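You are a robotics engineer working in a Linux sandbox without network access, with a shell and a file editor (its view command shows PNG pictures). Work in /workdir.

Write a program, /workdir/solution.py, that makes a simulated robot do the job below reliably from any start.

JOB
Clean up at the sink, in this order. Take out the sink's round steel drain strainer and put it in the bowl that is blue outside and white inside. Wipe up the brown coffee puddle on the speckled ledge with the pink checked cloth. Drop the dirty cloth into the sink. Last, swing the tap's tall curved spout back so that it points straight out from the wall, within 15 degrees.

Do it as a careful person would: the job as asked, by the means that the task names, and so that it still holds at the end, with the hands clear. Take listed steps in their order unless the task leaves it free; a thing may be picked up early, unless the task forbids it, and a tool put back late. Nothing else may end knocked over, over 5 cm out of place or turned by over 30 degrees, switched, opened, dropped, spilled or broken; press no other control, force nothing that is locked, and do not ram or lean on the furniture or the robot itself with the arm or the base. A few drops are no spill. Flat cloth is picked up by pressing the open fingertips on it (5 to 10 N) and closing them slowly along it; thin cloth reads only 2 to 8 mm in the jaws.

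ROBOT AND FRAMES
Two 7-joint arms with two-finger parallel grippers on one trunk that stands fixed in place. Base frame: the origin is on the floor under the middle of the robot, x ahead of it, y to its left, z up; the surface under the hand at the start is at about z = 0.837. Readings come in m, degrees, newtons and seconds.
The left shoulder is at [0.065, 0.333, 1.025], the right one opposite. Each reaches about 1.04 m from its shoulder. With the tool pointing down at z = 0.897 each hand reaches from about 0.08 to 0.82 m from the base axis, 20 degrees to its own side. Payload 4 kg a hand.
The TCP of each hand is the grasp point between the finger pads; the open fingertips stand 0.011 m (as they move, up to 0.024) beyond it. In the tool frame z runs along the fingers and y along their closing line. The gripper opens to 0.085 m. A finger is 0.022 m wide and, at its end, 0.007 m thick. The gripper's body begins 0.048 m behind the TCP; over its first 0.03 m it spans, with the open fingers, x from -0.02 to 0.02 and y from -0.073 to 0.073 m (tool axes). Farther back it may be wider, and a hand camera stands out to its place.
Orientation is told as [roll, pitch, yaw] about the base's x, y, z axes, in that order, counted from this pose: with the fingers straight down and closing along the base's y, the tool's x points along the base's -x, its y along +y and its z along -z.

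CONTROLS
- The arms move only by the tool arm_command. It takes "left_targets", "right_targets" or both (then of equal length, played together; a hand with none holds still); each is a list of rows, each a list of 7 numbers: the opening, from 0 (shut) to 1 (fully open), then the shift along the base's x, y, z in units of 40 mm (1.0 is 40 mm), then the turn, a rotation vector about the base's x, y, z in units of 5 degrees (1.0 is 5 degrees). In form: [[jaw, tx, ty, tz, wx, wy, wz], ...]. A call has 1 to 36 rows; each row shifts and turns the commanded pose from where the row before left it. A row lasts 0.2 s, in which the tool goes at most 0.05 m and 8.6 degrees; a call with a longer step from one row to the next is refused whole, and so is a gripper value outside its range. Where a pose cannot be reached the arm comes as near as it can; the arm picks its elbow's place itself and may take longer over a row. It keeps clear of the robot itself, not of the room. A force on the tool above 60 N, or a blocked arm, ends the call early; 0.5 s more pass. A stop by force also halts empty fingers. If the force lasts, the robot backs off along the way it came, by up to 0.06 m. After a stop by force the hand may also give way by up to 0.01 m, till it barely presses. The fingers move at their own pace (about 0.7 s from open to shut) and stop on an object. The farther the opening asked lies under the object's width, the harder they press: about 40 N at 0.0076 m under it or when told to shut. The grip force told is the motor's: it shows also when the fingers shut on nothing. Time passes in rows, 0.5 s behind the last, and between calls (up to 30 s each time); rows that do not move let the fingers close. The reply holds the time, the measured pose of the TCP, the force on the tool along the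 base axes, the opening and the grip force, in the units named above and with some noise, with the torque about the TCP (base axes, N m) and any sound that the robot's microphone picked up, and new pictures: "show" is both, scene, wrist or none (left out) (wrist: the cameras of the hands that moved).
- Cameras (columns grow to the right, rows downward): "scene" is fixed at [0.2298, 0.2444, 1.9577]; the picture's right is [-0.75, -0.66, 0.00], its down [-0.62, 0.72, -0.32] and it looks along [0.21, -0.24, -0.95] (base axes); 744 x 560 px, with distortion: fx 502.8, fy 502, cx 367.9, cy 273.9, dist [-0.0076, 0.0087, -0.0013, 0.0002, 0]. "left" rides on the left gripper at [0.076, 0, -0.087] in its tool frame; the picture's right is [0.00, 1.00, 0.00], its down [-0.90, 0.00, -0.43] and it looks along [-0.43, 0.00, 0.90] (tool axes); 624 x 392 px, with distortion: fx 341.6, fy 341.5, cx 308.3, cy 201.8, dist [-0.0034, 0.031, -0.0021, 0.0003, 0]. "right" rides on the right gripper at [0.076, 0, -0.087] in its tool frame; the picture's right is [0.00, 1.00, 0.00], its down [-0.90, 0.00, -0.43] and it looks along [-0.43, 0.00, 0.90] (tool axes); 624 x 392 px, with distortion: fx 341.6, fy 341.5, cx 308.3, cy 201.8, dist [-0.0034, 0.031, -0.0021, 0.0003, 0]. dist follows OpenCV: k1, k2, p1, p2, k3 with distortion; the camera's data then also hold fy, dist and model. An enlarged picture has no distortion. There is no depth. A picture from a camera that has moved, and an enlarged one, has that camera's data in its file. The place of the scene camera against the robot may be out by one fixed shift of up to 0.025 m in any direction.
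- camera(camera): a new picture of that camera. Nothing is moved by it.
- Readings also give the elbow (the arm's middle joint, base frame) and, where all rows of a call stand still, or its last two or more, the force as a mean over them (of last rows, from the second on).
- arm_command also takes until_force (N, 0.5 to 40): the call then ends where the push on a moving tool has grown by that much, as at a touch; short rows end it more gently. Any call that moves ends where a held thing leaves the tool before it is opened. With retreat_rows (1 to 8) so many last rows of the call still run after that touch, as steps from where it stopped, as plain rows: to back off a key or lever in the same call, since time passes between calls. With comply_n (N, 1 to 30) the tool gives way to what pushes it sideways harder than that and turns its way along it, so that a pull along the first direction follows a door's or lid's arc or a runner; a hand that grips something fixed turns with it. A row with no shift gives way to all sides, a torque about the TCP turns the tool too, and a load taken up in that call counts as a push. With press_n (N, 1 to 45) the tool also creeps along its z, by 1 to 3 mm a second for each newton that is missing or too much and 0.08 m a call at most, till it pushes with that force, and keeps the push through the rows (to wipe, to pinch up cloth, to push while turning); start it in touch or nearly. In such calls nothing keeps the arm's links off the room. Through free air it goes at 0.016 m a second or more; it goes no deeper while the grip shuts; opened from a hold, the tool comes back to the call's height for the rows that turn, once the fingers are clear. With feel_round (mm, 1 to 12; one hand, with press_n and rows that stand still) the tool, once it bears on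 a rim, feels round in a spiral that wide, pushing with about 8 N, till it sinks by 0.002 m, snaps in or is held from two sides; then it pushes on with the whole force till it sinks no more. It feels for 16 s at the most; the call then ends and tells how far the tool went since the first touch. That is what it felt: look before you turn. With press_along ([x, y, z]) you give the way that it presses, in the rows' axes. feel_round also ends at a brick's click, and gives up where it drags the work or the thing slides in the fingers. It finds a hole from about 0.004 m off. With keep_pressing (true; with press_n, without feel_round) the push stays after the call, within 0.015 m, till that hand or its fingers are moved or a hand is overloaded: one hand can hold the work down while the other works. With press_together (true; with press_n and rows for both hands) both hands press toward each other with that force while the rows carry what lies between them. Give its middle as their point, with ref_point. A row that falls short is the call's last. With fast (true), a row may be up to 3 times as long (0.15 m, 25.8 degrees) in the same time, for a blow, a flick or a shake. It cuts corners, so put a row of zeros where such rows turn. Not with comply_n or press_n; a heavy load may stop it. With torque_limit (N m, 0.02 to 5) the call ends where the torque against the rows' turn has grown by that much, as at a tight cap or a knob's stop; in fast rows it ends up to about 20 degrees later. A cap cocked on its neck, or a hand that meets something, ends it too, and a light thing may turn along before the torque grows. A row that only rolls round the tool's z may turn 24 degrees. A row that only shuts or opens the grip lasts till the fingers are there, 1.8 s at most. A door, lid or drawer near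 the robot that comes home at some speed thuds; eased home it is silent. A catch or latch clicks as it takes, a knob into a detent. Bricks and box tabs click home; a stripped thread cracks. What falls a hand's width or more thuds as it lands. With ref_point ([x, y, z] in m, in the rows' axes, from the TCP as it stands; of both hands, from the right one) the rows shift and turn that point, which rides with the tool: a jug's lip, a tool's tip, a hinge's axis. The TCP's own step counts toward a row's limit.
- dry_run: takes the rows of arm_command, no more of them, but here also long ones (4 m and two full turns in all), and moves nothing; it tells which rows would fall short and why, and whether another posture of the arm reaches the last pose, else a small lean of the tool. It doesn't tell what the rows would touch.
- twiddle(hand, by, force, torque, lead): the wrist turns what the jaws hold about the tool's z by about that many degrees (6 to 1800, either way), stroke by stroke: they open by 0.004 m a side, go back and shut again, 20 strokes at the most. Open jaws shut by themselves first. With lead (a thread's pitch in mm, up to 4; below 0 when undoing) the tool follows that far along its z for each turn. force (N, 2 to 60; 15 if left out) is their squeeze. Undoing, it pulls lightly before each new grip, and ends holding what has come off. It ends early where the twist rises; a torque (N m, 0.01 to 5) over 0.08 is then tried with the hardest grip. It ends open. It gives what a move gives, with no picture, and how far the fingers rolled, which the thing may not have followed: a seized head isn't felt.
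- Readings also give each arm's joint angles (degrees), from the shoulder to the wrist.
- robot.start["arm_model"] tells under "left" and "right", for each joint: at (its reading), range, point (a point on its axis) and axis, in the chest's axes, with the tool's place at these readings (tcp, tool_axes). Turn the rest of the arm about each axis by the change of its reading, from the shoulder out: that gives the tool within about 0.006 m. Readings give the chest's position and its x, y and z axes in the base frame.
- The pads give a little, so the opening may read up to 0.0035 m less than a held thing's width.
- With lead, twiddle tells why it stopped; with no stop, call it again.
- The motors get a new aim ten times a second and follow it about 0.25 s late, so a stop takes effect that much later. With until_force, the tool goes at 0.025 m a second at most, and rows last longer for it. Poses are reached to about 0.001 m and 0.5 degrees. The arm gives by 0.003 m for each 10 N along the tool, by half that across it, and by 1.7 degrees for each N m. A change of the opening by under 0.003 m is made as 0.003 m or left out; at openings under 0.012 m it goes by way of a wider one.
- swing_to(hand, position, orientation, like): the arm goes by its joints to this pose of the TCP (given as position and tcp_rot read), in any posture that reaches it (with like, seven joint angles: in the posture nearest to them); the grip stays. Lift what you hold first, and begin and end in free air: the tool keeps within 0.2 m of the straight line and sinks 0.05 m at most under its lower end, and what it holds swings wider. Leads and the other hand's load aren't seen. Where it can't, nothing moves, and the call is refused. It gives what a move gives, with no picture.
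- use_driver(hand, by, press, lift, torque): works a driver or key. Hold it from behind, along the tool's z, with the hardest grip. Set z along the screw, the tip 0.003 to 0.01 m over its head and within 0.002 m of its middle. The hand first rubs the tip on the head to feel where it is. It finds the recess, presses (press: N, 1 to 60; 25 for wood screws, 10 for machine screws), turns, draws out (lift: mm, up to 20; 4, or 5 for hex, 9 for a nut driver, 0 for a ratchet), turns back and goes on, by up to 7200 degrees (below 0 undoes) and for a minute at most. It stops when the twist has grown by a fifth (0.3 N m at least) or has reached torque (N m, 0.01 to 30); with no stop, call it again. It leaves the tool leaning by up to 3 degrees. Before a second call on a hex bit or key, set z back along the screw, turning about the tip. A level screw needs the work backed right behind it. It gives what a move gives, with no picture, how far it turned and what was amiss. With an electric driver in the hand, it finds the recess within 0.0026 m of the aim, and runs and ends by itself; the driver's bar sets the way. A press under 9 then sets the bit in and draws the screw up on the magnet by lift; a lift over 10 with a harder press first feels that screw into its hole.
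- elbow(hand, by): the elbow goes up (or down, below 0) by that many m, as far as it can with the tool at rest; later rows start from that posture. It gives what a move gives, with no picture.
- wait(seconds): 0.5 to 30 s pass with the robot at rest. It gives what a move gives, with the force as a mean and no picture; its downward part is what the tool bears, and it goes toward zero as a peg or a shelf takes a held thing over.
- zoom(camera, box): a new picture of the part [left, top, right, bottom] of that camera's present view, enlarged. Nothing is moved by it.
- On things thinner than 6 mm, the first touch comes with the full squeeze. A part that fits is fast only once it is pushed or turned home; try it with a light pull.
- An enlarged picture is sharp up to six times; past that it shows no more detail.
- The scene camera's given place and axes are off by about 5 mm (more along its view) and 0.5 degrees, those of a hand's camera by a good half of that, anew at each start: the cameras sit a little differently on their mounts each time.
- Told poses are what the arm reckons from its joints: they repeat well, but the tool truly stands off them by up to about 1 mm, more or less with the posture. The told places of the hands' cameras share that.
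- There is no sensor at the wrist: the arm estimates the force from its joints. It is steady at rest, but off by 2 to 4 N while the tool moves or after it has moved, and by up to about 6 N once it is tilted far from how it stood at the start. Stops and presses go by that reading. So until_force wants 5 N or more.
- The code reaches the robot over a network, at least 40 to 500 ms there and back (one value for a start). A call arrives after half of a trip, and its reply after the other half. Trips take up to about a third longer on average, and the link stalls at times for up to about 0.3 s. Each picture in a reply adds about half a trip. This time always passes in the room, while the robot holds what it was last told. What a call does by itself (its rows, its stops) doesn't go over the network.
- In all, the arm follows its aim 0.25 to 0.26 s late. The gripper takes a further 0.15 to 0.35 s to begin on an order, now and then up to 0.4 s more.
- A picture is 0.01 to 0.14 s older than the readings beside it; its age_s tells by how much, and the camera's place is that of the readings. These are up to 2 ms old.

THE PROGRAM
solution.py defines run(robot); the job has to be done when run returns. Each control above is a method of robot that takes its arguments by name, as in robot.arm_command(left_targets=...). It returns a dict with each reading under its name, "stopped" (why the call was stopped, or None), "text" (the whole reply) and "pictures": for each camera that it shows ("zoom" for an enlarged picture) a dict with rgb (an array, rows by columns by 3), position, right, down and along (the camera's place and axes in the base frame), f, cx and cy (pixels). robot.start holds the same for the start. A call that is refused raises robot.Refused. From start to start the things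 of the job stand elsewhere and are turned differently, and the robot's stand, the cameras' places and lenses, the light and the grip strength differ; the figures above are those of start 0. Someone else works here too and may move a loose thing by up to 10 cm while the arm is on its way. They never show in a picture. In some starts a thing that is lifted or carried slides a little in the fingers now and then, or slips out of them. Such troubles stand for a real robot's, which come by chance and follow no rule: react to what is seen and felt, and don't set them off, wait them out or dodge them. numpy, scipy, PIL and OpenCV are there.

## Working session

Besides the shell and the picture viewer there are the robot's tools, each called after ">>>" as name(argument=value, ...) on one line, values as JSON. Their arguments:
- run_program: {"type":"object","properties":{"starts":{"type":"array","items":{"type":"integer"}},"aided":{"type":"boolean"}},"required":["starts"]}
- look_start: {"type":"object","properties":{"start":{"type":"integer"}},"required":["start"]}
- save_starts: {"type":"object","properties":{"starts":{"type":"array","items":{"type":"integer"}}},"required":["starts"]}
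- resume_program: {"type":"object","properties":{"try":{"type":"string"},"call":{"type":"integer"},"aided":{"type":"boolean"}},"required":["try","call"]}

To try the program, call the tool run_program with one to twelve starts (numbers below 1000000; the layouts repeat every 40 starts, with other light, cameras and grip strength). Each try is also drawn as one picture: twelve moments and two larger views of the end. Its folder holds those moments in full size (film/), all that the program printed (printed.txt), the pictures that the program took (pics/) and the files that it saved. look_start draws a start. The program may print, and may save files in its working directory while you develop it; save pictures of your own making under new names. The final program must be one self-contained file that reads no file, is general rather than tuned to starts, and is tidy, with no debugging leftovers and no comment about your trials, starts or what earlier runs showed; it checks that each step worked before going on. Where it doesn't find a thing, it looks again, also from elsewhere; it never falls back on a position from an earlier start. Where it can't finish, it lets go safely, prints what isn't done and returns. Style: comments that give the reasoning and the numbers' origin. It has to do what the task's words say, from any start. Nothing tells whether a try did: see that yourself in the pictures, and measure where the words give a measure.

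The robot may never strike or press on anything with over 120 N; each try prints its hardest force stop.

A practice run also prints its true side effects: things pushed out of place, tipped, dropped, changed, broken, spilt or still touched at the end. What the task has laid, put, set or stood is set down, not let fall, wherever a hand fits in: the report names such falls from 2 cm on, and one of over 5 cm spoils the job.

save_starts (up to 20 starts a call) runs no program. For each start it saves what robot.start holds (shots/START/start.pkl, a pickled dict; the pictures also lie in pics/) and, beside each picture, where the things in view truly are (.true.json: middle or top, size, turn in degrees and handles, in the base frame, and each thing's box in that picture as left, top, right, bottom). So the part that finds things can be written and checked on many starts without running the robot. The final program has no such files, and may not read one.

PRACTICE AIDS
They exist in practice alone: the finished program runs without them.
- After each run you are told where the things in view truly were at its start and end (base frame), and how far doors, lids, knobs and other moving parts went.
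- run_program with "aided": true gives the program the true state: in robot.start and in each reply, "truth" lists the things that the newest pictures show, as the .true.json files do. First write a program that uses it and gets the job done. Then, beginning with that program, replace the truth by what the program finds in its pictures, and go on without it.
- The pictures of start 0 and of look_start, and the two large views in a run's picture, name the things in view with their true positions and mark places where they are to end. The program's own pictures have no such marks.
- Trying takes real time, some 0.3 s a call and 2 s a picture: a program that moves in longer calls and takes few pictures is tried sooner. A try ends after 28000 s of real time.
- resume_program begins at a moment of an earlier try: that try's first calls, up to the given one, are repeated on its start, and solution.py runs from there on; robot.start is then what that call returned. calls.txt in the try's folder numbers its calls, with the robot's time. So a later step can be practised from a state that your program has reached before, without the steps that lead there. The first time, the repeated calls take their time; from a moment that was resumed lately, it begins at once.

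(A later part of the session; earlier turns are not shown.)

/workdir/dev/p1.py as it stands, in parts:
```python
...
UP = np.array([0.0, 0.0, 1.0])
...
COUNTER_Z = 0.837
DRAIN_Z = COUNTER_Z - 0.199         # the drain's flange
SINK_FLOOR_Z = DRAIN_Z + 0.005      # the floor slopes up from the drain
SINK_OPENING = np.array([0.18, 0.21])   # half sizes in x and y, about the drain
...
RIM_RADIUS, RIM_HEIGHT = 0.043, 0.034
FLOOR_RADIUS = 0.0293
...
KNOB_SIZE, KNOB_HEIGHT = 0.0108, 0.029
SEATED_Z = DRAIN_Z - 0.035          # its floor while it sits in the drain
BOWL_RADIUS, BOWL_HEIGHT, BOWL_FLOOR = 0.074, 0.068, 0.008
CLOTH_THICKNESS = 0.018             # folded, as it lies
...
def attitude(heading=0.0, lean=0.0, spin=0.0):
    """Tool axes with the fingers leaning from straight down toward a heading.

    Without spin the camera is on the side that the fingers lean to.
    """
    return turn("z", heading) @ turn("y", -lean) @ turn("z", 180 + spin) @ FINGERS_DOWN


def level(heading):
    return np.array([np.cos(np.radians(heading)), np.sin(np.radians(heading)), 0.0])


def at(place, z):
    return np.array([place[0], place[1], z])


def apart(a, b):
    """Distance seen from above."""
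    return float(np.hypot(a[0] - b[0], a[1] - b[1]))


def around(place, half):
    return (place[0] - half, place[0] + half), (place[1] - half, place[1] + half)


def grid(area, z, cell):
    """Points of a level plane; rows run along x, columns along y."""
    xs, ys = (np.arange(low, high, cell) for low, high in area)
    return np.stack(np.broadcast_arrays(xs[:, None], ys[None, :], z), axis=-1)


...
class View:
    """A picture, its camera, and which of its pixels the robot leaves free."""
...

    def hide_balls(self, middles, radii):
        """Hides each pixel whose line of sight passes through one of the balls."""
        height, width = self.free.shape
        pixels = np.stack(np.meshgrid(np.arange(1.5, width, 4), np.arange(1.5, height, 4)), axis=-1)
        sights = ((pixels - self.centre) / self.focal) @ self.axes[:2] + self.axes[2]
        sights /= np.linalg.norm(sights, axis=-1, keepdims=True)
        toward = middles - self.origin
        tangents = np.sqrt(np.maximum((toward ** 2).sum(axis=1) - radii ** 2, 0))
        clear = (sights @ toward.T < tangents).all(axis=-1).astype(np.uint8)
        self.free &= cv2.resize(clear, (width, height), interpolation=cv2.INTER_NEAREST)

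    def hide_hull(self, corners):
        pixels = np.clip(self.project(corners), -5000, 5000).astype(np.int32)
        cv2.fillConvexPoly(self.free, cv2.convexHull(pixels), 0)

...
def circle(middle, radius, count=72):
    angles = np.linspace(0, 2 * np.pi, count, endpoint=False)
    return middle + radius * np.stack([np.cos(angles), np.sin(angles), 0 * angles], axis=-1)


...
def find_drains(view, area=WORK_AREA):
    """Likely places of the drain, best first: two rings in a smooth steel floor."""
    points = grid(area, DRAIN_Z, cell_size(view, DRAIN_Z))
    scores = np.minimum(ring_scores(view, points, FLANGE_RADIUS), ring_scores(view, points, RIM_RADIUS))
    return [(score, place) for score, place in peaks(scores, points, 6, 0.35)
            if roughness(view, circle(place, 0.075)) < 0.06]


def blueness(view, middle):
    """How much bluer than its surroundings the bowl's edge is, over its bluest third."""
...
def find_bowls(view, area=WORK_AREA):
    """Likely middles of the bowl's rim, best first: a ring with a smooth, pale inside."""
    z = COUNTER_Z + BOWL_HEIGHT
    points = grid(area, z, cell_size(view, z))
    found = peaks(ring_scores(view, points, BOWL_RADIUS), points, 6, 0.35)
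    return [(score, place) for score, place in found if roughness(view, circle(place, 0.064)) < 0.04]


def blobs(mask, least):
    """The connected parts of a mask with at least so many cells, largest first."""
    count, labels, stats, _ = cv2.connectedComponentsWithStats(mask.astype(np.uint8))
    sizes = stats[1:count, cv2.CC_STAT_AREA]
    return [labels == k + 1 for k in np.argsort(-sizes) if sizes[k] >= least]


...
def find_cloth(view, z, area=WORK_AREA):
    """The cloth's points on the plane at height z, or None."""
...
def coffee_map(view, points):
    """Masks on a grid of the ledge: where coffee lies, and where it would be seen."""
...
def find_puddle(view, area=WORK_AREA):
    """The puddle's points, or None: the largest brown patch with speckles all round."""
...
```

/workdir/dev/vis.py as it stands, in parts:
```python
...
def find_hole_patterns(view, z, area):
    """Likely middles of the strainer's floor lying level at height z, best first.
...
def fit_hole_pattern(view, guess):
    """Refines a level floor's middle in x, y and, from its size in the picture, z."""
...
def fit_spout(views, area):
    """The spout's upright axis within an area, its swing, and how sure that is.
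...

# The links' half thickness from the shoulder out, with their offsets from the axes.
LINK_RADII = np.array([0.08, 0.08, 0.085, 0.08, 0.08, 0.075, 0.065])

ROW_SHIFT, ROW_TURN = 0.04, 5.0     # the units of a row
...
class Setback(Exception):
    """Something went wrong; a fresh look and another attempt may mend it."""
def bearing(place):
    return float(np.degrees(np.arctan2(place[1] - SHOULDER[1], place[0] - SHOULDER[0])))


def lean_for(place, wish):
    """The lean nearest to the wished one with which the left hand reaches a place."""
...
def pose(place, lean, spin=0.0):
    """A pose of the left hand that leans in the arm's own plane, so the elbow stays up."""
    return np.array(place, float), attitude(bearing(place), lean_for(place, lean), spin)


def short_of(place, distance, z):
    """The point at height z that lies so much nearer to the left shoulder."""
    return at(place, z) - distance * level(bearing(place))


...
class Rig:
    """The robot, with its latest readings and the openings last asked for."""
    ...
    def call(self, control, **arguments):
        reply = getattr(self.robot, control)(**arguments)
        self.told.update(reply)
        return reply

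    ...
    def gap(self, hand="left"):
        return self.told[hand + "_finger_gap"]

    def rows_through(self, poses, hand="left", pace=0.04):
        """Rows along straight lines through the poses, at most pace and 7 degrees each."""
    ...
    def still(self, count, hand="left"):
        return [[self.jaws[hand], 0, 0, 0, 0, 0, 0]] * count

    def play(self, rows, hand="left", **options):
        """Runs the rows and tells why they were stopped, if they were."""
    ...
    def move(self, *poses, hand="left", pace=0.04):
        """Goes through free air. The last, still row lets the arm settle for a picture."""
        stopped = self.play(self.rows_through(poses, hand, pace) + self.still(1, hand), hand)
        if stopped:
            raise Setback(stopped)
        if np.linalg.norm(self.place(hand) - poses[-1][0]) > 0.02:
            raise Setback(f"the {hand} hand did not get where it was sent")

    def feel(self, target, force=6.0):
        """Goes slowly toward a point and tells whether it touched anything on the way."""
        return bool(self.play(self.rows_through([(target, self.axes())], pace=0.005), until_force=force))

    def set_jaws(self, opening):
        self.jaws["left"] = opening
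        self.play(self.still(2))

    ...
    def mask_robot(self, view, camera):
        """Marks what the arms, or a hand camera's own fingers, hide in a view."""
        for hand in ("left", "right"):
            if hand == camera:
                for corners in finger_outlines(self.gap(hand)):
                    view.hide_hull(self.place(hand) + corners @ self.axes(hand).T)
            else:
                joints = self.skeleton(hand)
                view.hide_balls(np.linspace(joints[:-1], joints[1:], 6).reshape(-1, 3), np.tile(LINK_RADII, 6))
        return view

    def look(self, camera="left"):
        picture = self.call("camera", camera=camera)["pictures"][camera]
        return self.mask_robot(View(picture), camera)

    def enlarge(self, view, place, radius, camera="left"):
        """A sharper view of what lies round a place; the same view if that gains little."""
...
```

View /workdir/dev/a.jpg

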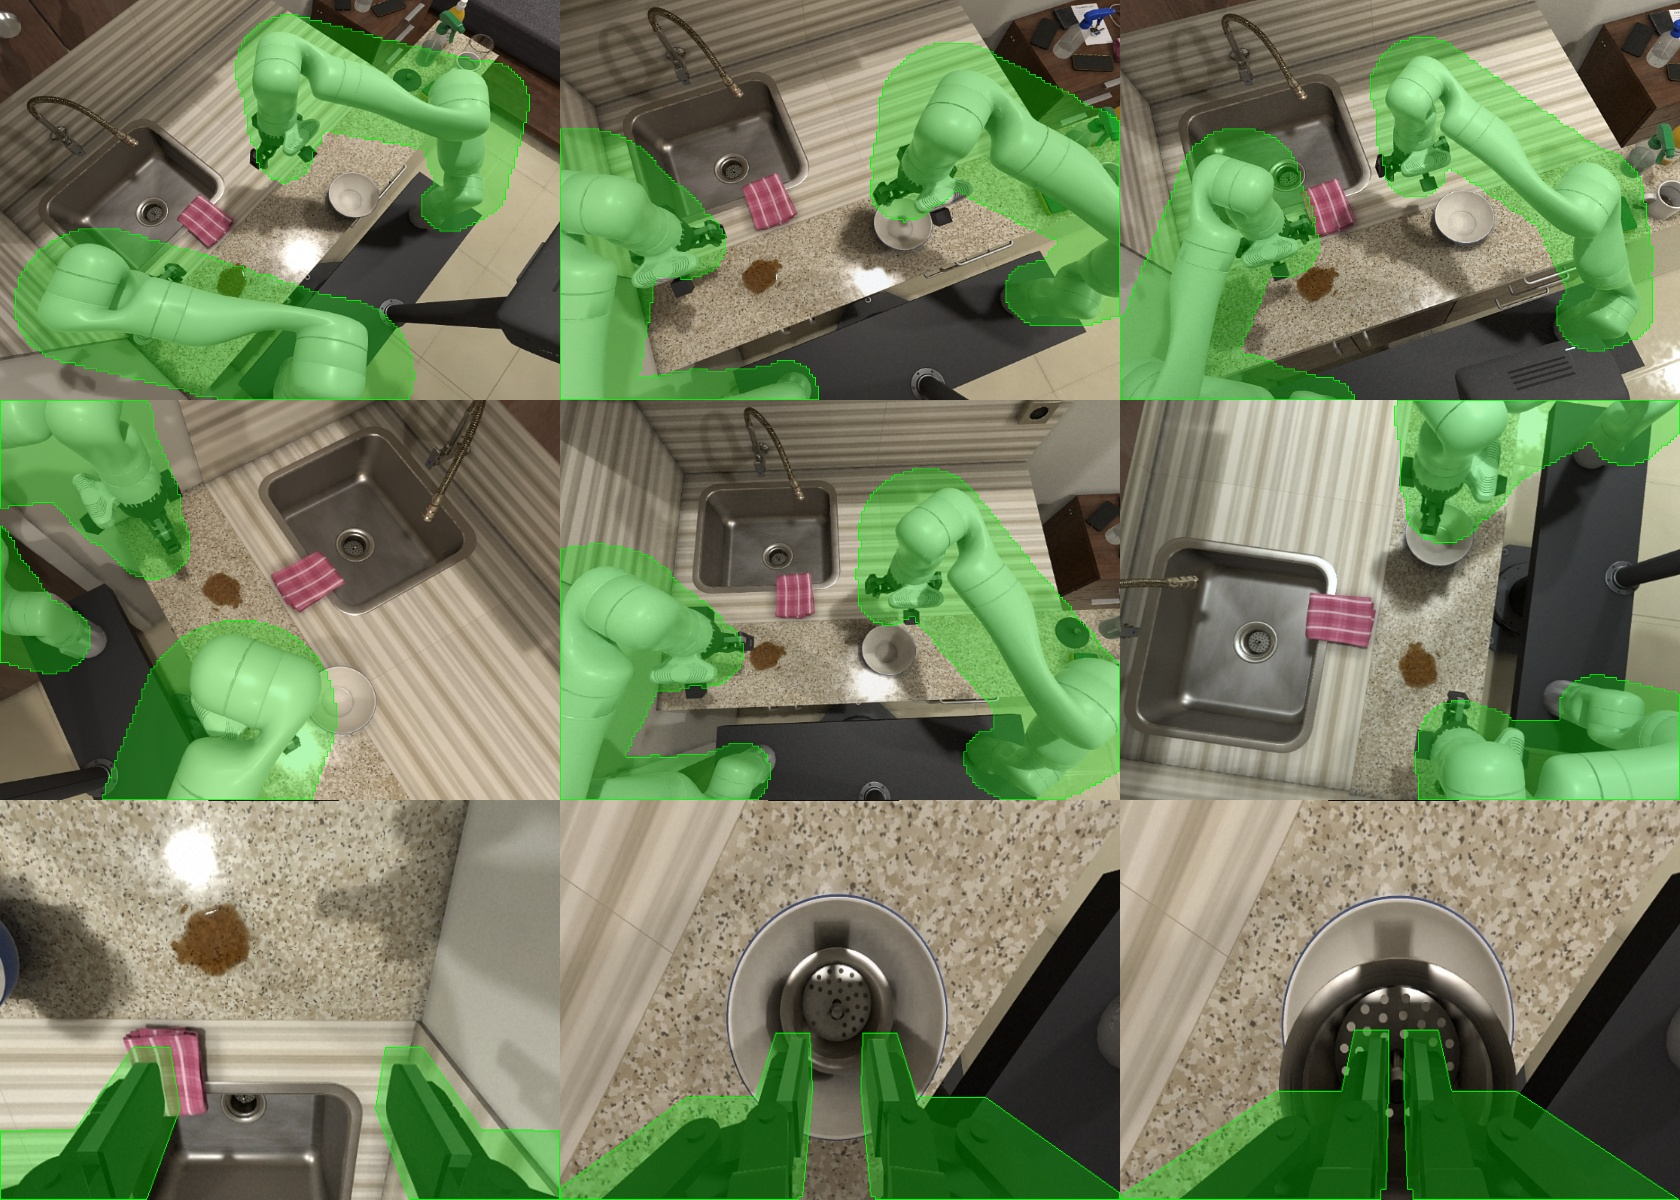

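```bash
cd /workdir; python3 - <<'E'
p=open('dev/p3.py').read()
p=p.replace('''# The links' half thickness from the shoulder out, with their offsets from the axes.
LINK_RADII = np.array([0.08, 0.08, 0.085, 0.08, 0.08, 0.075, 0.065])
''','''LINK_RADIUS = 0.065
''')
p=p.replace("np.tile(LINK_RADII, 6))","LINK_RADIUS)")
open('dev/p3.py','w').write(p)
p=open('dev/p1.py').read()
p=p.replace("def hide_balls(self, middles, radii):","def hide_balls(self, middles, radius):").replace("- radii ** 2, 0))","- radius ** 2, 0))")
open('dev/p1.py','w').write(p)
E
cat > dev/p4.py <<'E'


# -------------------------------------------------------------------------- job

ATTEMPTS = 5

# A load hangs 0.035 below the TCP; at this height it clears the bowl by 0.02.
CARRY_Z = COUNTER_Z + BOWL_HEIGHT + 0.055
LOOKOUT_Z = COUNTER_Z + 0.25

# The left hand starts from here, elbow up and every joint far from its stops.
READY_PLACE, READY_POSTURE = [0.42, 0.22, 1.15], [19, 9, 0, 78, 0, 93, -16]
# Here the right arm hides nothing and leaves the whole work area to the left one.
RIGHT_REST = np.array([0.30, -0.62, 1.25]), attitude(90)
# Views of these points cover the work area between them.
SWEEP = [np.array([x, y, COUNTER_Z]) for x, y in
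         ((0.45, 0.25), (0.70, 0.25), (0.62, -0.05), (0.40, -0.05), (0.40, -0.35))]

GRIP_HEIGHT = KNOB_HEIGHT + 0.004   # puts the knob mid-pad and the tips over the floor
KNOB_OPENING = 0.35                 # 0.03 m: play round the knob, yet inside the basket

NOZZLE_RADIUS, NOZZLE_Z = 0.175, 1.005      # the nozzle's arc about the spout's axis
FORK_OPENING = 0.6                          # 0.05 m round a nozzle of 0.026 m
FORK_PLAY = 4.0                             # that play as an angle on the arc
SPOUT_TOLERANCE = 7.0                       # half of what the job allows


def attempt(step):
    """Runs a step till it has worked. Each step begins by looking how things stand."""
    for left in reversed(range(ATTEMPTS)):
        try:
            return step()
        except Setback as setback:
            if not left:
                raise
            print(f"Trying again: {setback}")


class Job:
    def __init__(self, robot):
        self.rig = Rig(robot)
        self.drain = None
        self.bowl = None
        self.puddle = None
        self.picked_at = None       # the pose in which the present load was taken
        self.hints = {}             # rough places from the scene camera

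    # ............................................................... getting about

    def in_sink(self, place):
        return self.drain is not None and bool((np.abs(place - self.drain)[:2] < SINK_OPENING).all())

    def travel(self, place, lean, spin=0.0, pace=0.04):
        """Up, across and down; into and out of the sink by its front half, short of the tap."""
        here, route = self.rig.place(), []
        inside = [point[2] < COUNTER_Z and self.in_sink(point) for point in (here, place)]
        if inside[0] != inside[1]:
            gate = pose(at(self.drain - (0.09, 0, 0), CARRY_Z), lean, spin)
        if not all(inside) and (apart(here, place) > 0.03 or any(inside)):
            if inside[0]:
                route += [(at(here, max(here[2], DRAIN_Z + 0.06)), self.rig.axes()), gate]
            elif here[2] < CARRY_Z - 0.01:
                route += [(at(here, CARRY_Z), self.rig.axes())]
            if inside[1]:
                route += [gate]
            elif place[2] < CARRY_Z:
                route += [pose(at(place, CARRY_Z), lean, spin)]
        self.rig.move(*route, pose(place, lean, spin), pace=pace)

    def views_of(self, places):
        """Hand camera views of each likely place in turn, then of the whole work area."""
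        for place in [*places, *SWEEP]:
            # Leaning by 20 degrees, the camera looks nearly straight down, past the fingers.
            self.travel(short_of(place, 0.11, CARRY_Z if self.in_sink(place) else LOOKOUT_Z), 20)
            yield self.rig.look()

    def holding(self):
        # Shut on nothing, the jaws read under a millimetre.
        return self.rig.jaws["left"] == 0 and self.rig.gap() > 0.0015

    def get_ready(self):
        """Clears the view, turns the left hand's camera to the far side, finds the sink."""
        rig = self.rig
        rig.move(RIGHT_REST, hand="right")
        scene = rig.look("scene")
        self.hints = {"drain": [place for _, place in find_drains(scene)],
                      "bowl": [place for _, place in find_bowls(scene)]}
        rig.call("swing_to", hand="left", position=READY_PLACE, orientation=[0, 0, 180], like=READY_POSTURE)
        self.puddle = find_puddle(rig.look())
        rig.jaws["left"] = KNOB_OPENING
        for view in self.views_of(self.hints["drain"][:2]):
            drains = [place for score, place in find_drains(view) if score > 0.5]
            if drains:
                self.drain = drains[0]
                return
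        raise Setback("the sink's drain was not found")

    # .................................................................... strainer

    def see_strainer(self, view, near, radius):
        """The middle of the strainer's floor, if it stands upright near a place."""
        heights = [SEATED_Z, SINK_FLOOR_Z] if self.in_sink(near) else [COUNTER_Z + BOWL_FLOOR / 2]
        sharp = self.rig.enlarge(view, at(near, heights[0]), radius + FLOOR_RADIUS)
        fits = [fit_hole_pattern(sharp, place) for z in heights
                for _, place in find_hole_patterns(sharp, z, around(near, radius + FLOOR_RADIUS))[:1]]
        score, floor = max(fits, key=lambda fit: fit[0], default=(0.0, None))
        return floor if score > 0.5 else None

    def locate_strainer(self):
        for view in self.views_of([self.drain]):
            middle = view.origin + view.axes[2] * (COUNTER_Z - view.origin[2]) / view.axes[2][2]
            for near, radius in ((self.drain, 0.04), (self.drain, 0.17), (middle, 0.2)):
                floor = self.see_strainer(view, near, radius)
                if floor is not None:
                    return floor
        raise Setback("the strainer was not found")

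    def pick_strainer(self):
        rig = self.rig
        rig.jaws["left"] = KNOB_OPENING
        floor = self.locate_strainer()
        self.lean = lean_for(at(floor, floor[2] + 0.10), 16)
        for _ in range(3):
            self.travel(short_of(floor, 0.015, floor[2] + 0.10), self.lean)
            floor, before = self.see_strainer(rig.look(), floor, 0.11), floor
            if floor is None:
                raise Setback("the strainer is no longer where it was seen")
            if apart(floor, before) < 0.02:
                break
        grip, axes = short_of(floor, 0.002, floor[2] + GRIP_HEIGHT), rig.axes()
        rig.move((grip + 0.03 * UP, axes))
        if rig.feel(grip, 8.0):
            raise Setback("the fingers met something on their way to the knob")
        rig.set_jaws(0.0)
        self.picked_at = grip, self.lean
        if abs(rig.gap() - KNOB_SIZE) > 0.005:
            rig.set_jaws(KNOB_OPENING)
            raise Setback("the fingers missed the knob")
        rig.move((grip + 0.065 * UP, axes), pace=0.012)

    def see_bowl(self, view):
        """The middle of the rim of the bowl with the blue outside, if it is in view."""
        if self.holding():
            load = self.rig.place()
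            view.hide_hull(np.vstack([circle(load, RIM_RADIUS + 0.005), circle(load - RIM_HEIGHT * UP, FLOOR_RADIUS)]))
        bowls = [place for _, place in find_bowls(view, around(self.rig.place(), 0.3)) if blueness(view, place) > 0.22]
        return bowls[0] if bowls else None

    def locate_bowl(self):
        for place in [self.bowl] if self.bowl is not None else self.hints["bowl"][:1]:
            self.travel(at(place, CARRY_Z + 0.04), self.lean)
            self.bowl = self.see_bowl(self.rig.look())
        if self.bowl is None:
            for view in self.views_of([place for _, place in find_bowls(self.rig.look("scene"))][:3]):
                self.bowl = self.see_bowl(view)
                if self.bowl is not None:
                    break
            else:
                raise Setback("the bowl was not found")

    def set_strainer_down(self):
        rig = self.rig
        self.locate_bowl()
        # The last look is from just over the rim, in case the bowl has been moved.
        for _ in range(4):
            self.travel(at(self.bowl, CARRY_Z - 0.01), self.lean)
            seen = self.see_bowl(rig.look())
            if seen is None:
                raise Setback("the bowl is no longer where it was seen")
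            self.bowl = seen
            if apart(seen, rig.place()) < 0.015:
                break
        rest = at(self.bowl, COUNTER_Z + BOWL_FLOOR + GRIP_HEIGHT)
        rig.move((rest + 0.03 * UP, rig.axes()), pace=0.015)
        if not rig.feel(rest - 0.015 * UP) or not self.holding() or rig.place()[2] > rest[2] + 0.018:
            raise Setback("the strainer did not come to rest on the bowl's floor")
        rig.set_jaws(KNOB_OPENING)

    def move_strainer(self):
        if not self.holding():
            self.pick_strainer()
        self.set_strainer_down()
        self.travel(at(self.bowl, CARRY_Z + 0.04), self.lean)
        view = self.rig.look()
        bowl = self.see_bowl(view)
        self.bowl = self.bowl if bowl is None else bowl
        floor = self.see_strainer(view, self.bowl, 0.04)
        if floor is None or apart(floor, self.bowl) > BOWL_RADIUS - FLOOR_RADIUS:
            raise Setback("the strainer is not seen in the bowl")

    # ....................................................................... cloth

    def see_cloth(self, view):
        """The cloth's points on whatever it lies on, or None."""
        points = find_cloth(view, COUNTER_Z + CLOTH_THICKNESS)
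        if points is not None and np.mean([self.in_sink(point) for point in points[::20]]) > 0.95:
            points = find_cloth(view, SINK_FLOOR_Z + CLOTH_THICKNESS)
        return points

    def locate_cloth(self):
        points = self.see_cloth(self.rig.look("scene"))
        if points is not None:
            return points
        for view in self.views_of([]):
            points = self.see_cloth(view)
            if points is not None:
                return points
        raise Setback("the cloth was not found")

    def pinch_pose(self, points):
        """Where to press on the cloth, and the spin that sets the jaws square to its edges."""
        (x, y), _, angle = cv2.minAreaRect(points[:, :2].astype(np.float32))
        middle = np.array([x, y, points[0, 2]])
        # What overhangs the sink would give way under the fingers.
        edge = self.drain[0] - SINK_OPENING[0] - 0.04
        if middle[2] > COUNTER_Z and abs(y - self.drain[1]) < SINK_OPENING[1]:
            middle[0] = min(x - 0.005, edge)
        return middle, (angle + 45) % 90 - 45 - bearing(middle)

    def pick_cloth(self):
        rig = self.rig
        rig.jaws["left"] = 1.0
        middle, spin = self.pinch_pose(self.locate_cloth())
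        for _ in range(4):
            self.travel(middle + 0.11 * UP, 0, spin)
            points = self.see_cloth(rig.look())
            if points is None:
                raise Setback("the cloth is no longer where it was seen")
            before, (middle, spin) = middle, self.pinch_pose(points)
            if apart(middle, before) < 0.03:
                break
        rig.move(pose(middle + 0.035 * UP, 0, spin), pace=0.025)
        if not rig.feel(middle - 0.025 * UP):
            raise Setback("the fingers did not touch the cloth")
        self.picked_at = rig.place(), 0
        # Settle the push, close slowly along the cloth, let the grip build up.
        openings = [1.0] * 4 + list(np.linspace(1, 0, 17)[1:]) + [0.0] * 3
        rig.jaws["left"] = 0.0
        rig.play([[opening, 0, 0, 0, 0, 0, 0] for opening in openings], press_n=8)
        rig.move((rig.place() + 0.05 * UP, rig.axes()), pace=0.015)
        if not self.holding():
            raise Setback("the cloth did not come up")

    def inspect_ledge(self):
        """The points where coffee lies, as the right hand's camera sees them."""
        rig = self.rig
        middle = self.puddle.mean(axis=0)
        points = grid(around(middle, 0.11), COUNTER_Z, 0.002)
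        near = np.linalg.norm(points - middle, axis=-1) < 0.08
        wet, seen = np.zeros((2, *near.shape), bool)
        # Glare from the lamp can blind one view; from a step aside it falls elsewhere.
        for aside in (0.0, 0.12, -0.10):
            rig.move((middle + (aside, -0.37, 0.36), attitude(90, 55)), hand="right")
            view = rig.enlarge(rig.look("right"), middle, 0.12, "right")
            now_wet, now_seen = coffee_map(view, points)
            wet, seen = wet | now_wet, seen | now_seen
            if seen[near].mean() > 0.97:
                break
        else:
            raise Setback("the ledge could not be seen clearly")
        # The ledge's own brown specks are smaller than 5 mm square.
        spots = [part for part in blobs(wet, 7) if (part & near).any()]
        return points[np.any(spots, axis=0)] if spots else None

    def wipe(self, wet):
        """Rubs to and fro over these points, along the ledge."""
        rig = self.rig
        low, high = wet.min(axis=0), wet.max(axis=0)
        # The pad under the fingers is some 0.03 wide; lanes overlap by a quarter.
        half = max((high[0] - low[0]) / 2 - 0.012, 0.006)
        lanes = (low[0] + high[0]) / 2 + np.linspace(-half, half, int(np.ceil(2 * half / 0.023)) + 1)
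        corners = []
        for index, x in enumerate(lanes):
            # The hand with the cloth reaches out 0.055 to either side; keep that off the bowl.
            keep_off = np.sqrt(max((BOWL_RADIUS + 0.055) ** 2 - (x - self.bowl[0]) ** 2, 0))
            ends = np.array([low[1] - 0.025, high[1] + 0.025])
            if keep_off and self.bowl[1] < ends.mean():
                ends = np.maximum(ends, self.bowl[1] + keep_off)
            elif keep_off:
                ends = np.minimum(ends, self.bowl[1] - keep_off)
            corners += [(x, y) for y in ends[::-1 if index % 2 else 1]]
        self.travel(at(corners[0], COUNTER_Z + 0.055), 0, -bearing(corners[0]))
        if not rig.feel(at(corners[0], COUNTER_Z + 0.015)) or not self.holding():
            raise Setback("the cloth did not come down on the ledge")
        z, axes = rig.place()[2], rig.axes()
        stopped = rig.play(rig.still(2) + rig.rows_through([(at(corner, z), axes) for corner in corners[1:]], pace=0.015),
                           press_n=9)
        if stopped:
            raise Setback(stopped)

    def clear_puddle(self):
        if self.puddle is None:
            for view in self.views_of([]):
                self.puddle = find_puddle(view)
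                if self.puddle is not None:
                    break
            else:
                raise Setback("the puddle was not found")
        if not self.holding():
            self.pick_cloth()
        for _ in range(4):
            # Over the counter behind the ledge, the hand hides nothing and a slip does no harm.
            aside = at(self.drain - (SINK_OPENING[0] + 0.04, 0, 0), COUNTER_Z + 0.08)
            if apart(self.rig.place(), self.puddle.mean(axis=0)) < 0.17:
                self.travel(aside, 0, -bearing(aside))
            wet = self.inspect_ledge()
            if wet is None:
                return
            self.wipe(wet)
        raise Setback("coffee is still seen on the ledge")

    def drop_cloth(self):
        rig = self.rig
        if self.holding():
            self.travel(at(self.drain - (0.02, 0, 0), SINK_FLOOR_Z + 0.06), 15)
        rig.set_jaws(1.0)
        for view in self.views_of([self.drain]):
            points = self.see_cloth(view)
            if points is not None:
                break
        else:
            raise Setback("the cloth was not found")
        if points[0, 2] > COUNTER_Z:
            self.pick_cloth()
            raise Setback("the cloth is not in the sink")

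    # ....................................................................... spout

    def measure_spout(self):
        """The spout's axis and swing, from two level views 0.2 apart."""
        rig = self.rig
        views = []
        for side in sorted((0.05, -0.15), key=lambda side: abs(self.drain[1] + side - rig.place()[1])):
            rig.move((at(self.drain + (-0.11, side, 0), NOZZLE_Z + 0.04), attitude(0, 90)))
            views.append(rig.look())
        # The tap stands on the strip behind the sink.
        behind = self.drain + (SINK_OPENING[0] + 0.03, 0, 0)
        pivot, angle, sure = fit_spout(views, ((behind[0] - 0.06, behind[0] + 0.06), (behind[1] - 0.12, behind[1] + 0.12)))
        if sure < 0.15:
            raise Setback("the spout was not found")
        return pivot, angle

    def swing_spout(self, pivot, angle):
        """Sets the open fingers round the nozzle like a fork and leads it along its arc."""
        rig = self.rig

        def on_arc(swing):
            return at(pivot, NOZZLE_Z) - NOZZLE_RADIUS * level(swing), attitude(0.375 * swing, 80)

        nozzle, axes = on_arc(angle)
        rig.jaws["left"] = FORK_OPENING
        rig.move((nozzle - 0.09 * axes[:, 2], axes), (nozzle - 0.055 * axes[:, 2], axes))
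        stopped = rig.feel(nozzle, 8.0)
        if not stopped:
            end = -np.sign(angle) * FORK_PLAY
            arc = [on_arc(swing) for swing in np.linspace(angle, end, int(abs(angle - end) / 5) + 2)[1:]]
            stopped = rig.play(rig.rows_through(arc, pace=0.008), until_force=15)
        rig.jaws["left"] = 1.0
        rig.play(rig.still(3))
        rig.move((rig.place() - 0.10 * rig.axes()[:, 2], rig.axes()), pace=0.025)

    def straighten_spout(self):
        rig = self.rig
        if rig.axes()[2, 2] < -0.5:
            # The wrist passes through straight here, which is smooth only in the arm's plane.
            start = at(self.drain - (0.13, 0, 0), NOZZLE_Z + 0.02)
            rig.move((start, attitude(bearing(start), 90)))
        for _ in range(3):
            pivot, angle = self.measure_spout()
            if abs(angle) < SPOUT_TOLERANCE:
                return
            self.swing_spout(pivot, angle)
        raise Setback("the spout does not point straight out")

    # ................................................................... giving up

    def let_go(self):
        """Puts any load back where it was taken from and lifts the hand clear."""
        rig = self.rig
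        if self.holding():
            place, lean = self.picked_at
            self.travel(place + 0.05 * UP, lean)
            rig.feel(place - 0.01 * UP)
            rig.set_jaws(min(rig.gap() / 0.085 + 0.25, 1.0))
        if rig.place()[2] < CARRY_Z:
            self.travel(short_of(rig.place(), 0.09, CARRY_Z + 0.04), 15)


def run(robot):
    job = Job(robot)
    steps = [("find the sink", job.get_ready),
             ("put the strainer in the bowl", job.move_strainer),
             ("wipe up the puddle", job.clear_puddle),
             ("drop the cloth into the sink", job.drop_cloth),
             ("swing the spout straight", job.straighten_spout)]
    for index, (name, step) in enumerate(steps):
        try:
            attempt(step)
        except (Setback, robot.Refused) as trouble:
            print(f"Not done: {'; '.join(name for name, _ in steps[index:])} ({trouble})")
            try:
                job.let_go()
            except (Setback, robot.Refused) as further:
                print(f"The hand could not be moved clear: {further}")
            return
        print(f"Done: {name}")
E
cat > dev/dbg.py <<'E'


# ===== development logger (not part of the final program) =====
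import time as _time
np.set_printoptions(precision=4, suppress=True, linewidth=220)
_call = Rig.call
_n = [0]
def _logged(self, control, **a):
    t = _time.time()
    r = _call(self, control, **a)
    _n[0] += 1
    d = self.told
    h = "right" if "right_targets" in a or a.get("hand") == "right" else "left"
    if control in ("camera", "zoom"):
        print(f"  #{_n[0]} {control} {a} t={d['clock']}")
    else:
        opts = {k: v for k, v in a.items() if "targets" not in k}
        print(f"  #{_n[0]} {control} {h} n={len(a.get(h + '_targets', []))} {opts} t={d['clock']} p={d[h + '_position']} r={d[h + '_tcp_rot']} "
              f"q={np.round(d[h + '_joint angles']).astype(int)} F={d[h + '_force']} gap={d[h + '_finger_gap']} gf={d[h + '_gripper_force']} real={_time.time() - t:.0f} {r.get('stopped') or ''}")
        for line in r.get("text", "").split("\n"):
            if any(w in line.lower() for w in ("sound", "thud", "heard", "short", "slip", "slid", "click")):
                print("     text:", line[:300])
    return r
Rig.call = _logged
def _short(x):
    if isinstance(x, np.ndarray) and x.ndim == 2 and len(x) > 4:
        return f"<{len(x)} pts {x.min(0)}..{x.max(0)}>"
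    if isinstance(x, (list, tuple)):
        return "(" + ", ".join(_short(v) for v in x) + ")"
    if isinstance(x, float):
        return f"{x:.3f}"
    return str(x)
def _trace(owner, name):
    f = owner[name] if isinstance(owner, dict) else getattr(owner, name)
    def g(*a, **k):
        t = _time.process_time()
        r = f(*a, **k)
        print(f"     {name} -> {_short(r)} [{_time.process_time() - t:.1f}s]")
        return r
    if isinstance(owner, dict):
        owner[name] = g
    else:
        setattr(owner, name, g)
for _f in "find_drains find_bowls blueness find_cloth find_puddle find_hole_patterns fit_hole_pattern fit_spout".split():
    if _f in globals():
        _trace(globals(), _f)
for _f in "pinch_pose inspect_ledge".split():
    if hasattr(Job, _f):
        _trace(Job, _f)
E
cat > dev/build.sh <<'E'
#!/bin/bash
# build.sh [final|extra files...]
cd /workdir
cat dev/p1.py dev/p2.py dev/p3.py dev/p4.py > dev/vis.py
if [ "$1" = final ]; then cp dev/vis.py solution.py; else cat dev/vis.py dev/dbg.py "$@" > solution.py; fi
python3 -c "import ast;ast.parse(open('/workdir/solution.py').read())" && wc -l solution.py
E
chmod +x dev/build.sh; dev/build.sh
cat > dev/t11.py <<'E'
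import sys; sys.path.insert(0,'dev')
from geo import load
from vis import *
class R: pass
for s in range(40):
    d,th=load(s); r=R(); r.start=d; g=Rig(r); v=g.mask_robot(View(d['pictures']['scene']),'scene'); S=th['sink strainer']['centre']; B=th['cereal bowl']['centre']
    print(s,[(round(a,2),round(apart(p,S),3)) for a,p in find_drains(v)],[(round(a,2),round(apart(p,B),3)) for a,p in find_bowls(v)])
E
python3 dev/t11.py
```

```text
1005 solution.py
0 [(0.83, 0.025), (0.44, 0.384)] [(0.76, 0.021), (0.46, 0.667), (0.42, 0.543), (0.39, 0.293)]
1 [(0.83, 0.011), (0.37, 0.741)] [(0.85, 0.009), (0.37, 0.531), (0.37, 0.545), (0.36, 0.56), (0.35, 0.45)]
2 [(0.85, 0.027), (0.44, 0.726)] [(0.82, 0.025), (0.38, 0.635)]
3 [(0.85, 0.013), (0.39, 0.347), (0.35, 0.338), (0.35, 0.433)] [(0.83, 0.015), (0.4, 0.33)]
4 [(0.83, 0.024), (0.42, 0.39)] [(0.46, 0.683), (0.4, 0.674)]
5 [(0.77, 0.019), (0.46, 0.425)] [(0.69, 0.02), (0.4, 0.711), (0.4, 0.789), (0.4, 0.186), (0.39, 0.763), (0.38, 0.151)]
6 [(0.65, 0.005), (0.39, 0.369)] [(0.84, 0.009), (0.5, 0.402), (0.48, 0.445), (0.46, 0.704), (0.45, 0.343)]
7 [(0.84, 0.011), (0.39, 0.315), (0.37, 0.289), (0.36, 0.343)] [(0.71, 0.015), (0.38, 0.513), (0.35, 0.642), (0.35, 0.498)]
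8 [(0.86, 0.041)] [(0.73, 0.035), (0.41, 0.567), (0.41, 0.524), (0.39, 0.109), (0.39, 0.576)]
9 [(0.82, 0.007), (0.42, 0.557)] [(0.76, 0.007), (0.44, 0.591), (0.41, 0.518), (0.41, 0.298)]
10 [(0.77, 0.004), (0.44, 0.381), (0.37, 0.425), (0.37, 0.254), (0.36, 0.351)] [(0.86, 0.004), (0.44, 0.377), (0.42, 0.413), (0.41, 0.355)]
11 [(0.87, 0.011), (0.43, 0.633), (0.37, 0.711)] [(0.72, 0.012), (0.35, 0.611)]
12 [(0.8, 0.032)] [(0.85, 0.025), (0.52, 0.352), (0.49, 0.31), (0.47, 0.511), (0.46, 0.427), (0.46, 0.389)]
13 [(0.83, 0.008)] [(0.49, 0.016), (0.44, 0.739), (0.41, 0.749), (0.4, 0.563), (0.38, 0.652), (0.36, 0.616)]
14 [(0.83, 0.018), (0.37, 0.396), (0.36, 0.358)] [(0.83, 0.017), (0.41, 0.534), (0.41, 0.399), (0.37, 0.174), (0.36, 0.512)]
15 [(0.77, 0.031), (0.37, 0.413)] [(0.85, 0.023), (0.38, 0.403), (0.37, 0.683), (0.37, 0.133)]
16 [(0.83, 0.007), (0.46, 0.395), (0.36, 0.423)] [(0.74, 0.016), (0.41, 0.679), (0.4, 0.44), (0.38, 0.406), (0.36, 0.366)]
17 [(0.85, 0.017)] [(0.74, 0.015), (0.44, 0.618), (0.43, 0.628), (0.38, 0.611)]
18 [(0.8, 0.018), (0.4, 0.367)] [(0.42, 0.009), (0.4, 0.335), (0.36, 0.298)]
19 [(0.84, 0.023), (0.43, 0.284), (0.43, 0.29), (0.38, 0.281), (0.38, 0.286), (0.37, 0.312)] [(0.89, 0.025), (0.46, 0.013), (0.43, 0.182), (0.4, 0.627), (0.38, 0.716)]
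20 [(0.86, 0.007)] [(0.67, 0.007), (0.46, 0.493), (0.43, 0.501), (0.36, 0.552)]
21 [(0.83, 0.015), (0.4, 0.304), (0.38, 0.399), (0.36, 0.339)] [(0.48, 0.563), (0.4, 0.477)]
22 [(0.82, 0.022), (0.35, 0.232)] [(0.65, 0.022), (0.53, 0.372), (0.45, 0.625), (0.36, 0.772)]
23 [(0.83, 0.012), (0.38, 0.35), (0.36, 0.232)] [(0.78, 0.013), (0.65, 0.034)]
24 [(0.8, 0.019)] [(0.72, 0.015), (0.45, 0.617), (0.41, 0.276), (0.37, 0.529)]
25 [(0.75, 0.019), (0.4, 0.393)] [(0.79, 0.019), (0.45, 0.189), (0.45, 0.362), (0.41, 0.655), (0.38, 0.375)]
26 [(0.84, 0.035), (0.37, 0.316), (0.36, 0.319), (0.36, 0.325), (0.36, 0.36)] [(0.86, 0.027), (0.39, 0.259)]
27 [(0.84, 0.014), (0.4, 0.395), (0.37, 0.24), (0.36, 0.363), (0.35, 0.427)] [(0.46, 0.638), (0.37, 0.835), (0.37, 0.649)]
28 [(0.79, 0.014), (0.39, 0.426)] [(0.64, 0.013), (0.43, 0.609), (0.35, 0.636)]
29 [(0.82, 0.021), (0.36, 0.557)] [(0.77, 0.013), (0.39, 0.528), (0.38, 0.445)]
30 [(0.82, 0.013)] [(0.49, 0.32), (0.48, 0.722), (0.44, 0.729), (0.43, 0.65), (0.4, 0.6)]
31 [(0.84, 0.02), (0.38, 0.508), (0.37, 0.265)] [(0.87, 0.028), (0.44, 0.049), (0.39, 0.507)]
32 [(0.81, 0.021)] [(0.84, 0.016), (0.43, 0.512), (0.42, 0.482), (0.4, 0.527), (0.4, 0.369)]
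33 [(0.82, 0.017), (0.36, 0.329)] [(0.85, 0.021), (0.46, 0.337), (0.45, 0.302), (0.43, 0.01), (0.42, 0.283), (0.4, 0.383)]
34 [(0.82, 0.02), (0.4, 0.75), (0.38, 0.345), (0.37, 0.348), (0.37, 0.817)] [(0.67, 0.017), (0.48, 0.244), (0.46, 0.287), (0.37, 0.696)]
35 [(0.79, 0.017), (0.41, 0.388)] [(0.85, 0.018), (0.37, 0.279), (0.35, 0.464)]
36 [(0.81, 0.015)] [(0.74, 0.015), (0.44, 0.765), (0.43, 0.756), (0.41, 0.151), (0.4, 0.673)]
37 [(0.82, 0.027), (0.36, 0.852), (0.36, 0.23), (0.35, 0.731)] [(0.4, 0.618), (0.39, 0.643), (0.36, 0.67)]
38 [(0.79, 0.027), (0.42, 0.409)] [(0.74, 0.023), (0.48, 0.199), (0.35, 0.189)]
39 [(0.84, 0.017), (0.41, 0.398)] [(0.59, 0.012), (0.44, 0.664), (0.37, 0.679), (0.35, 0.76), (0.35, 0.576)]
```

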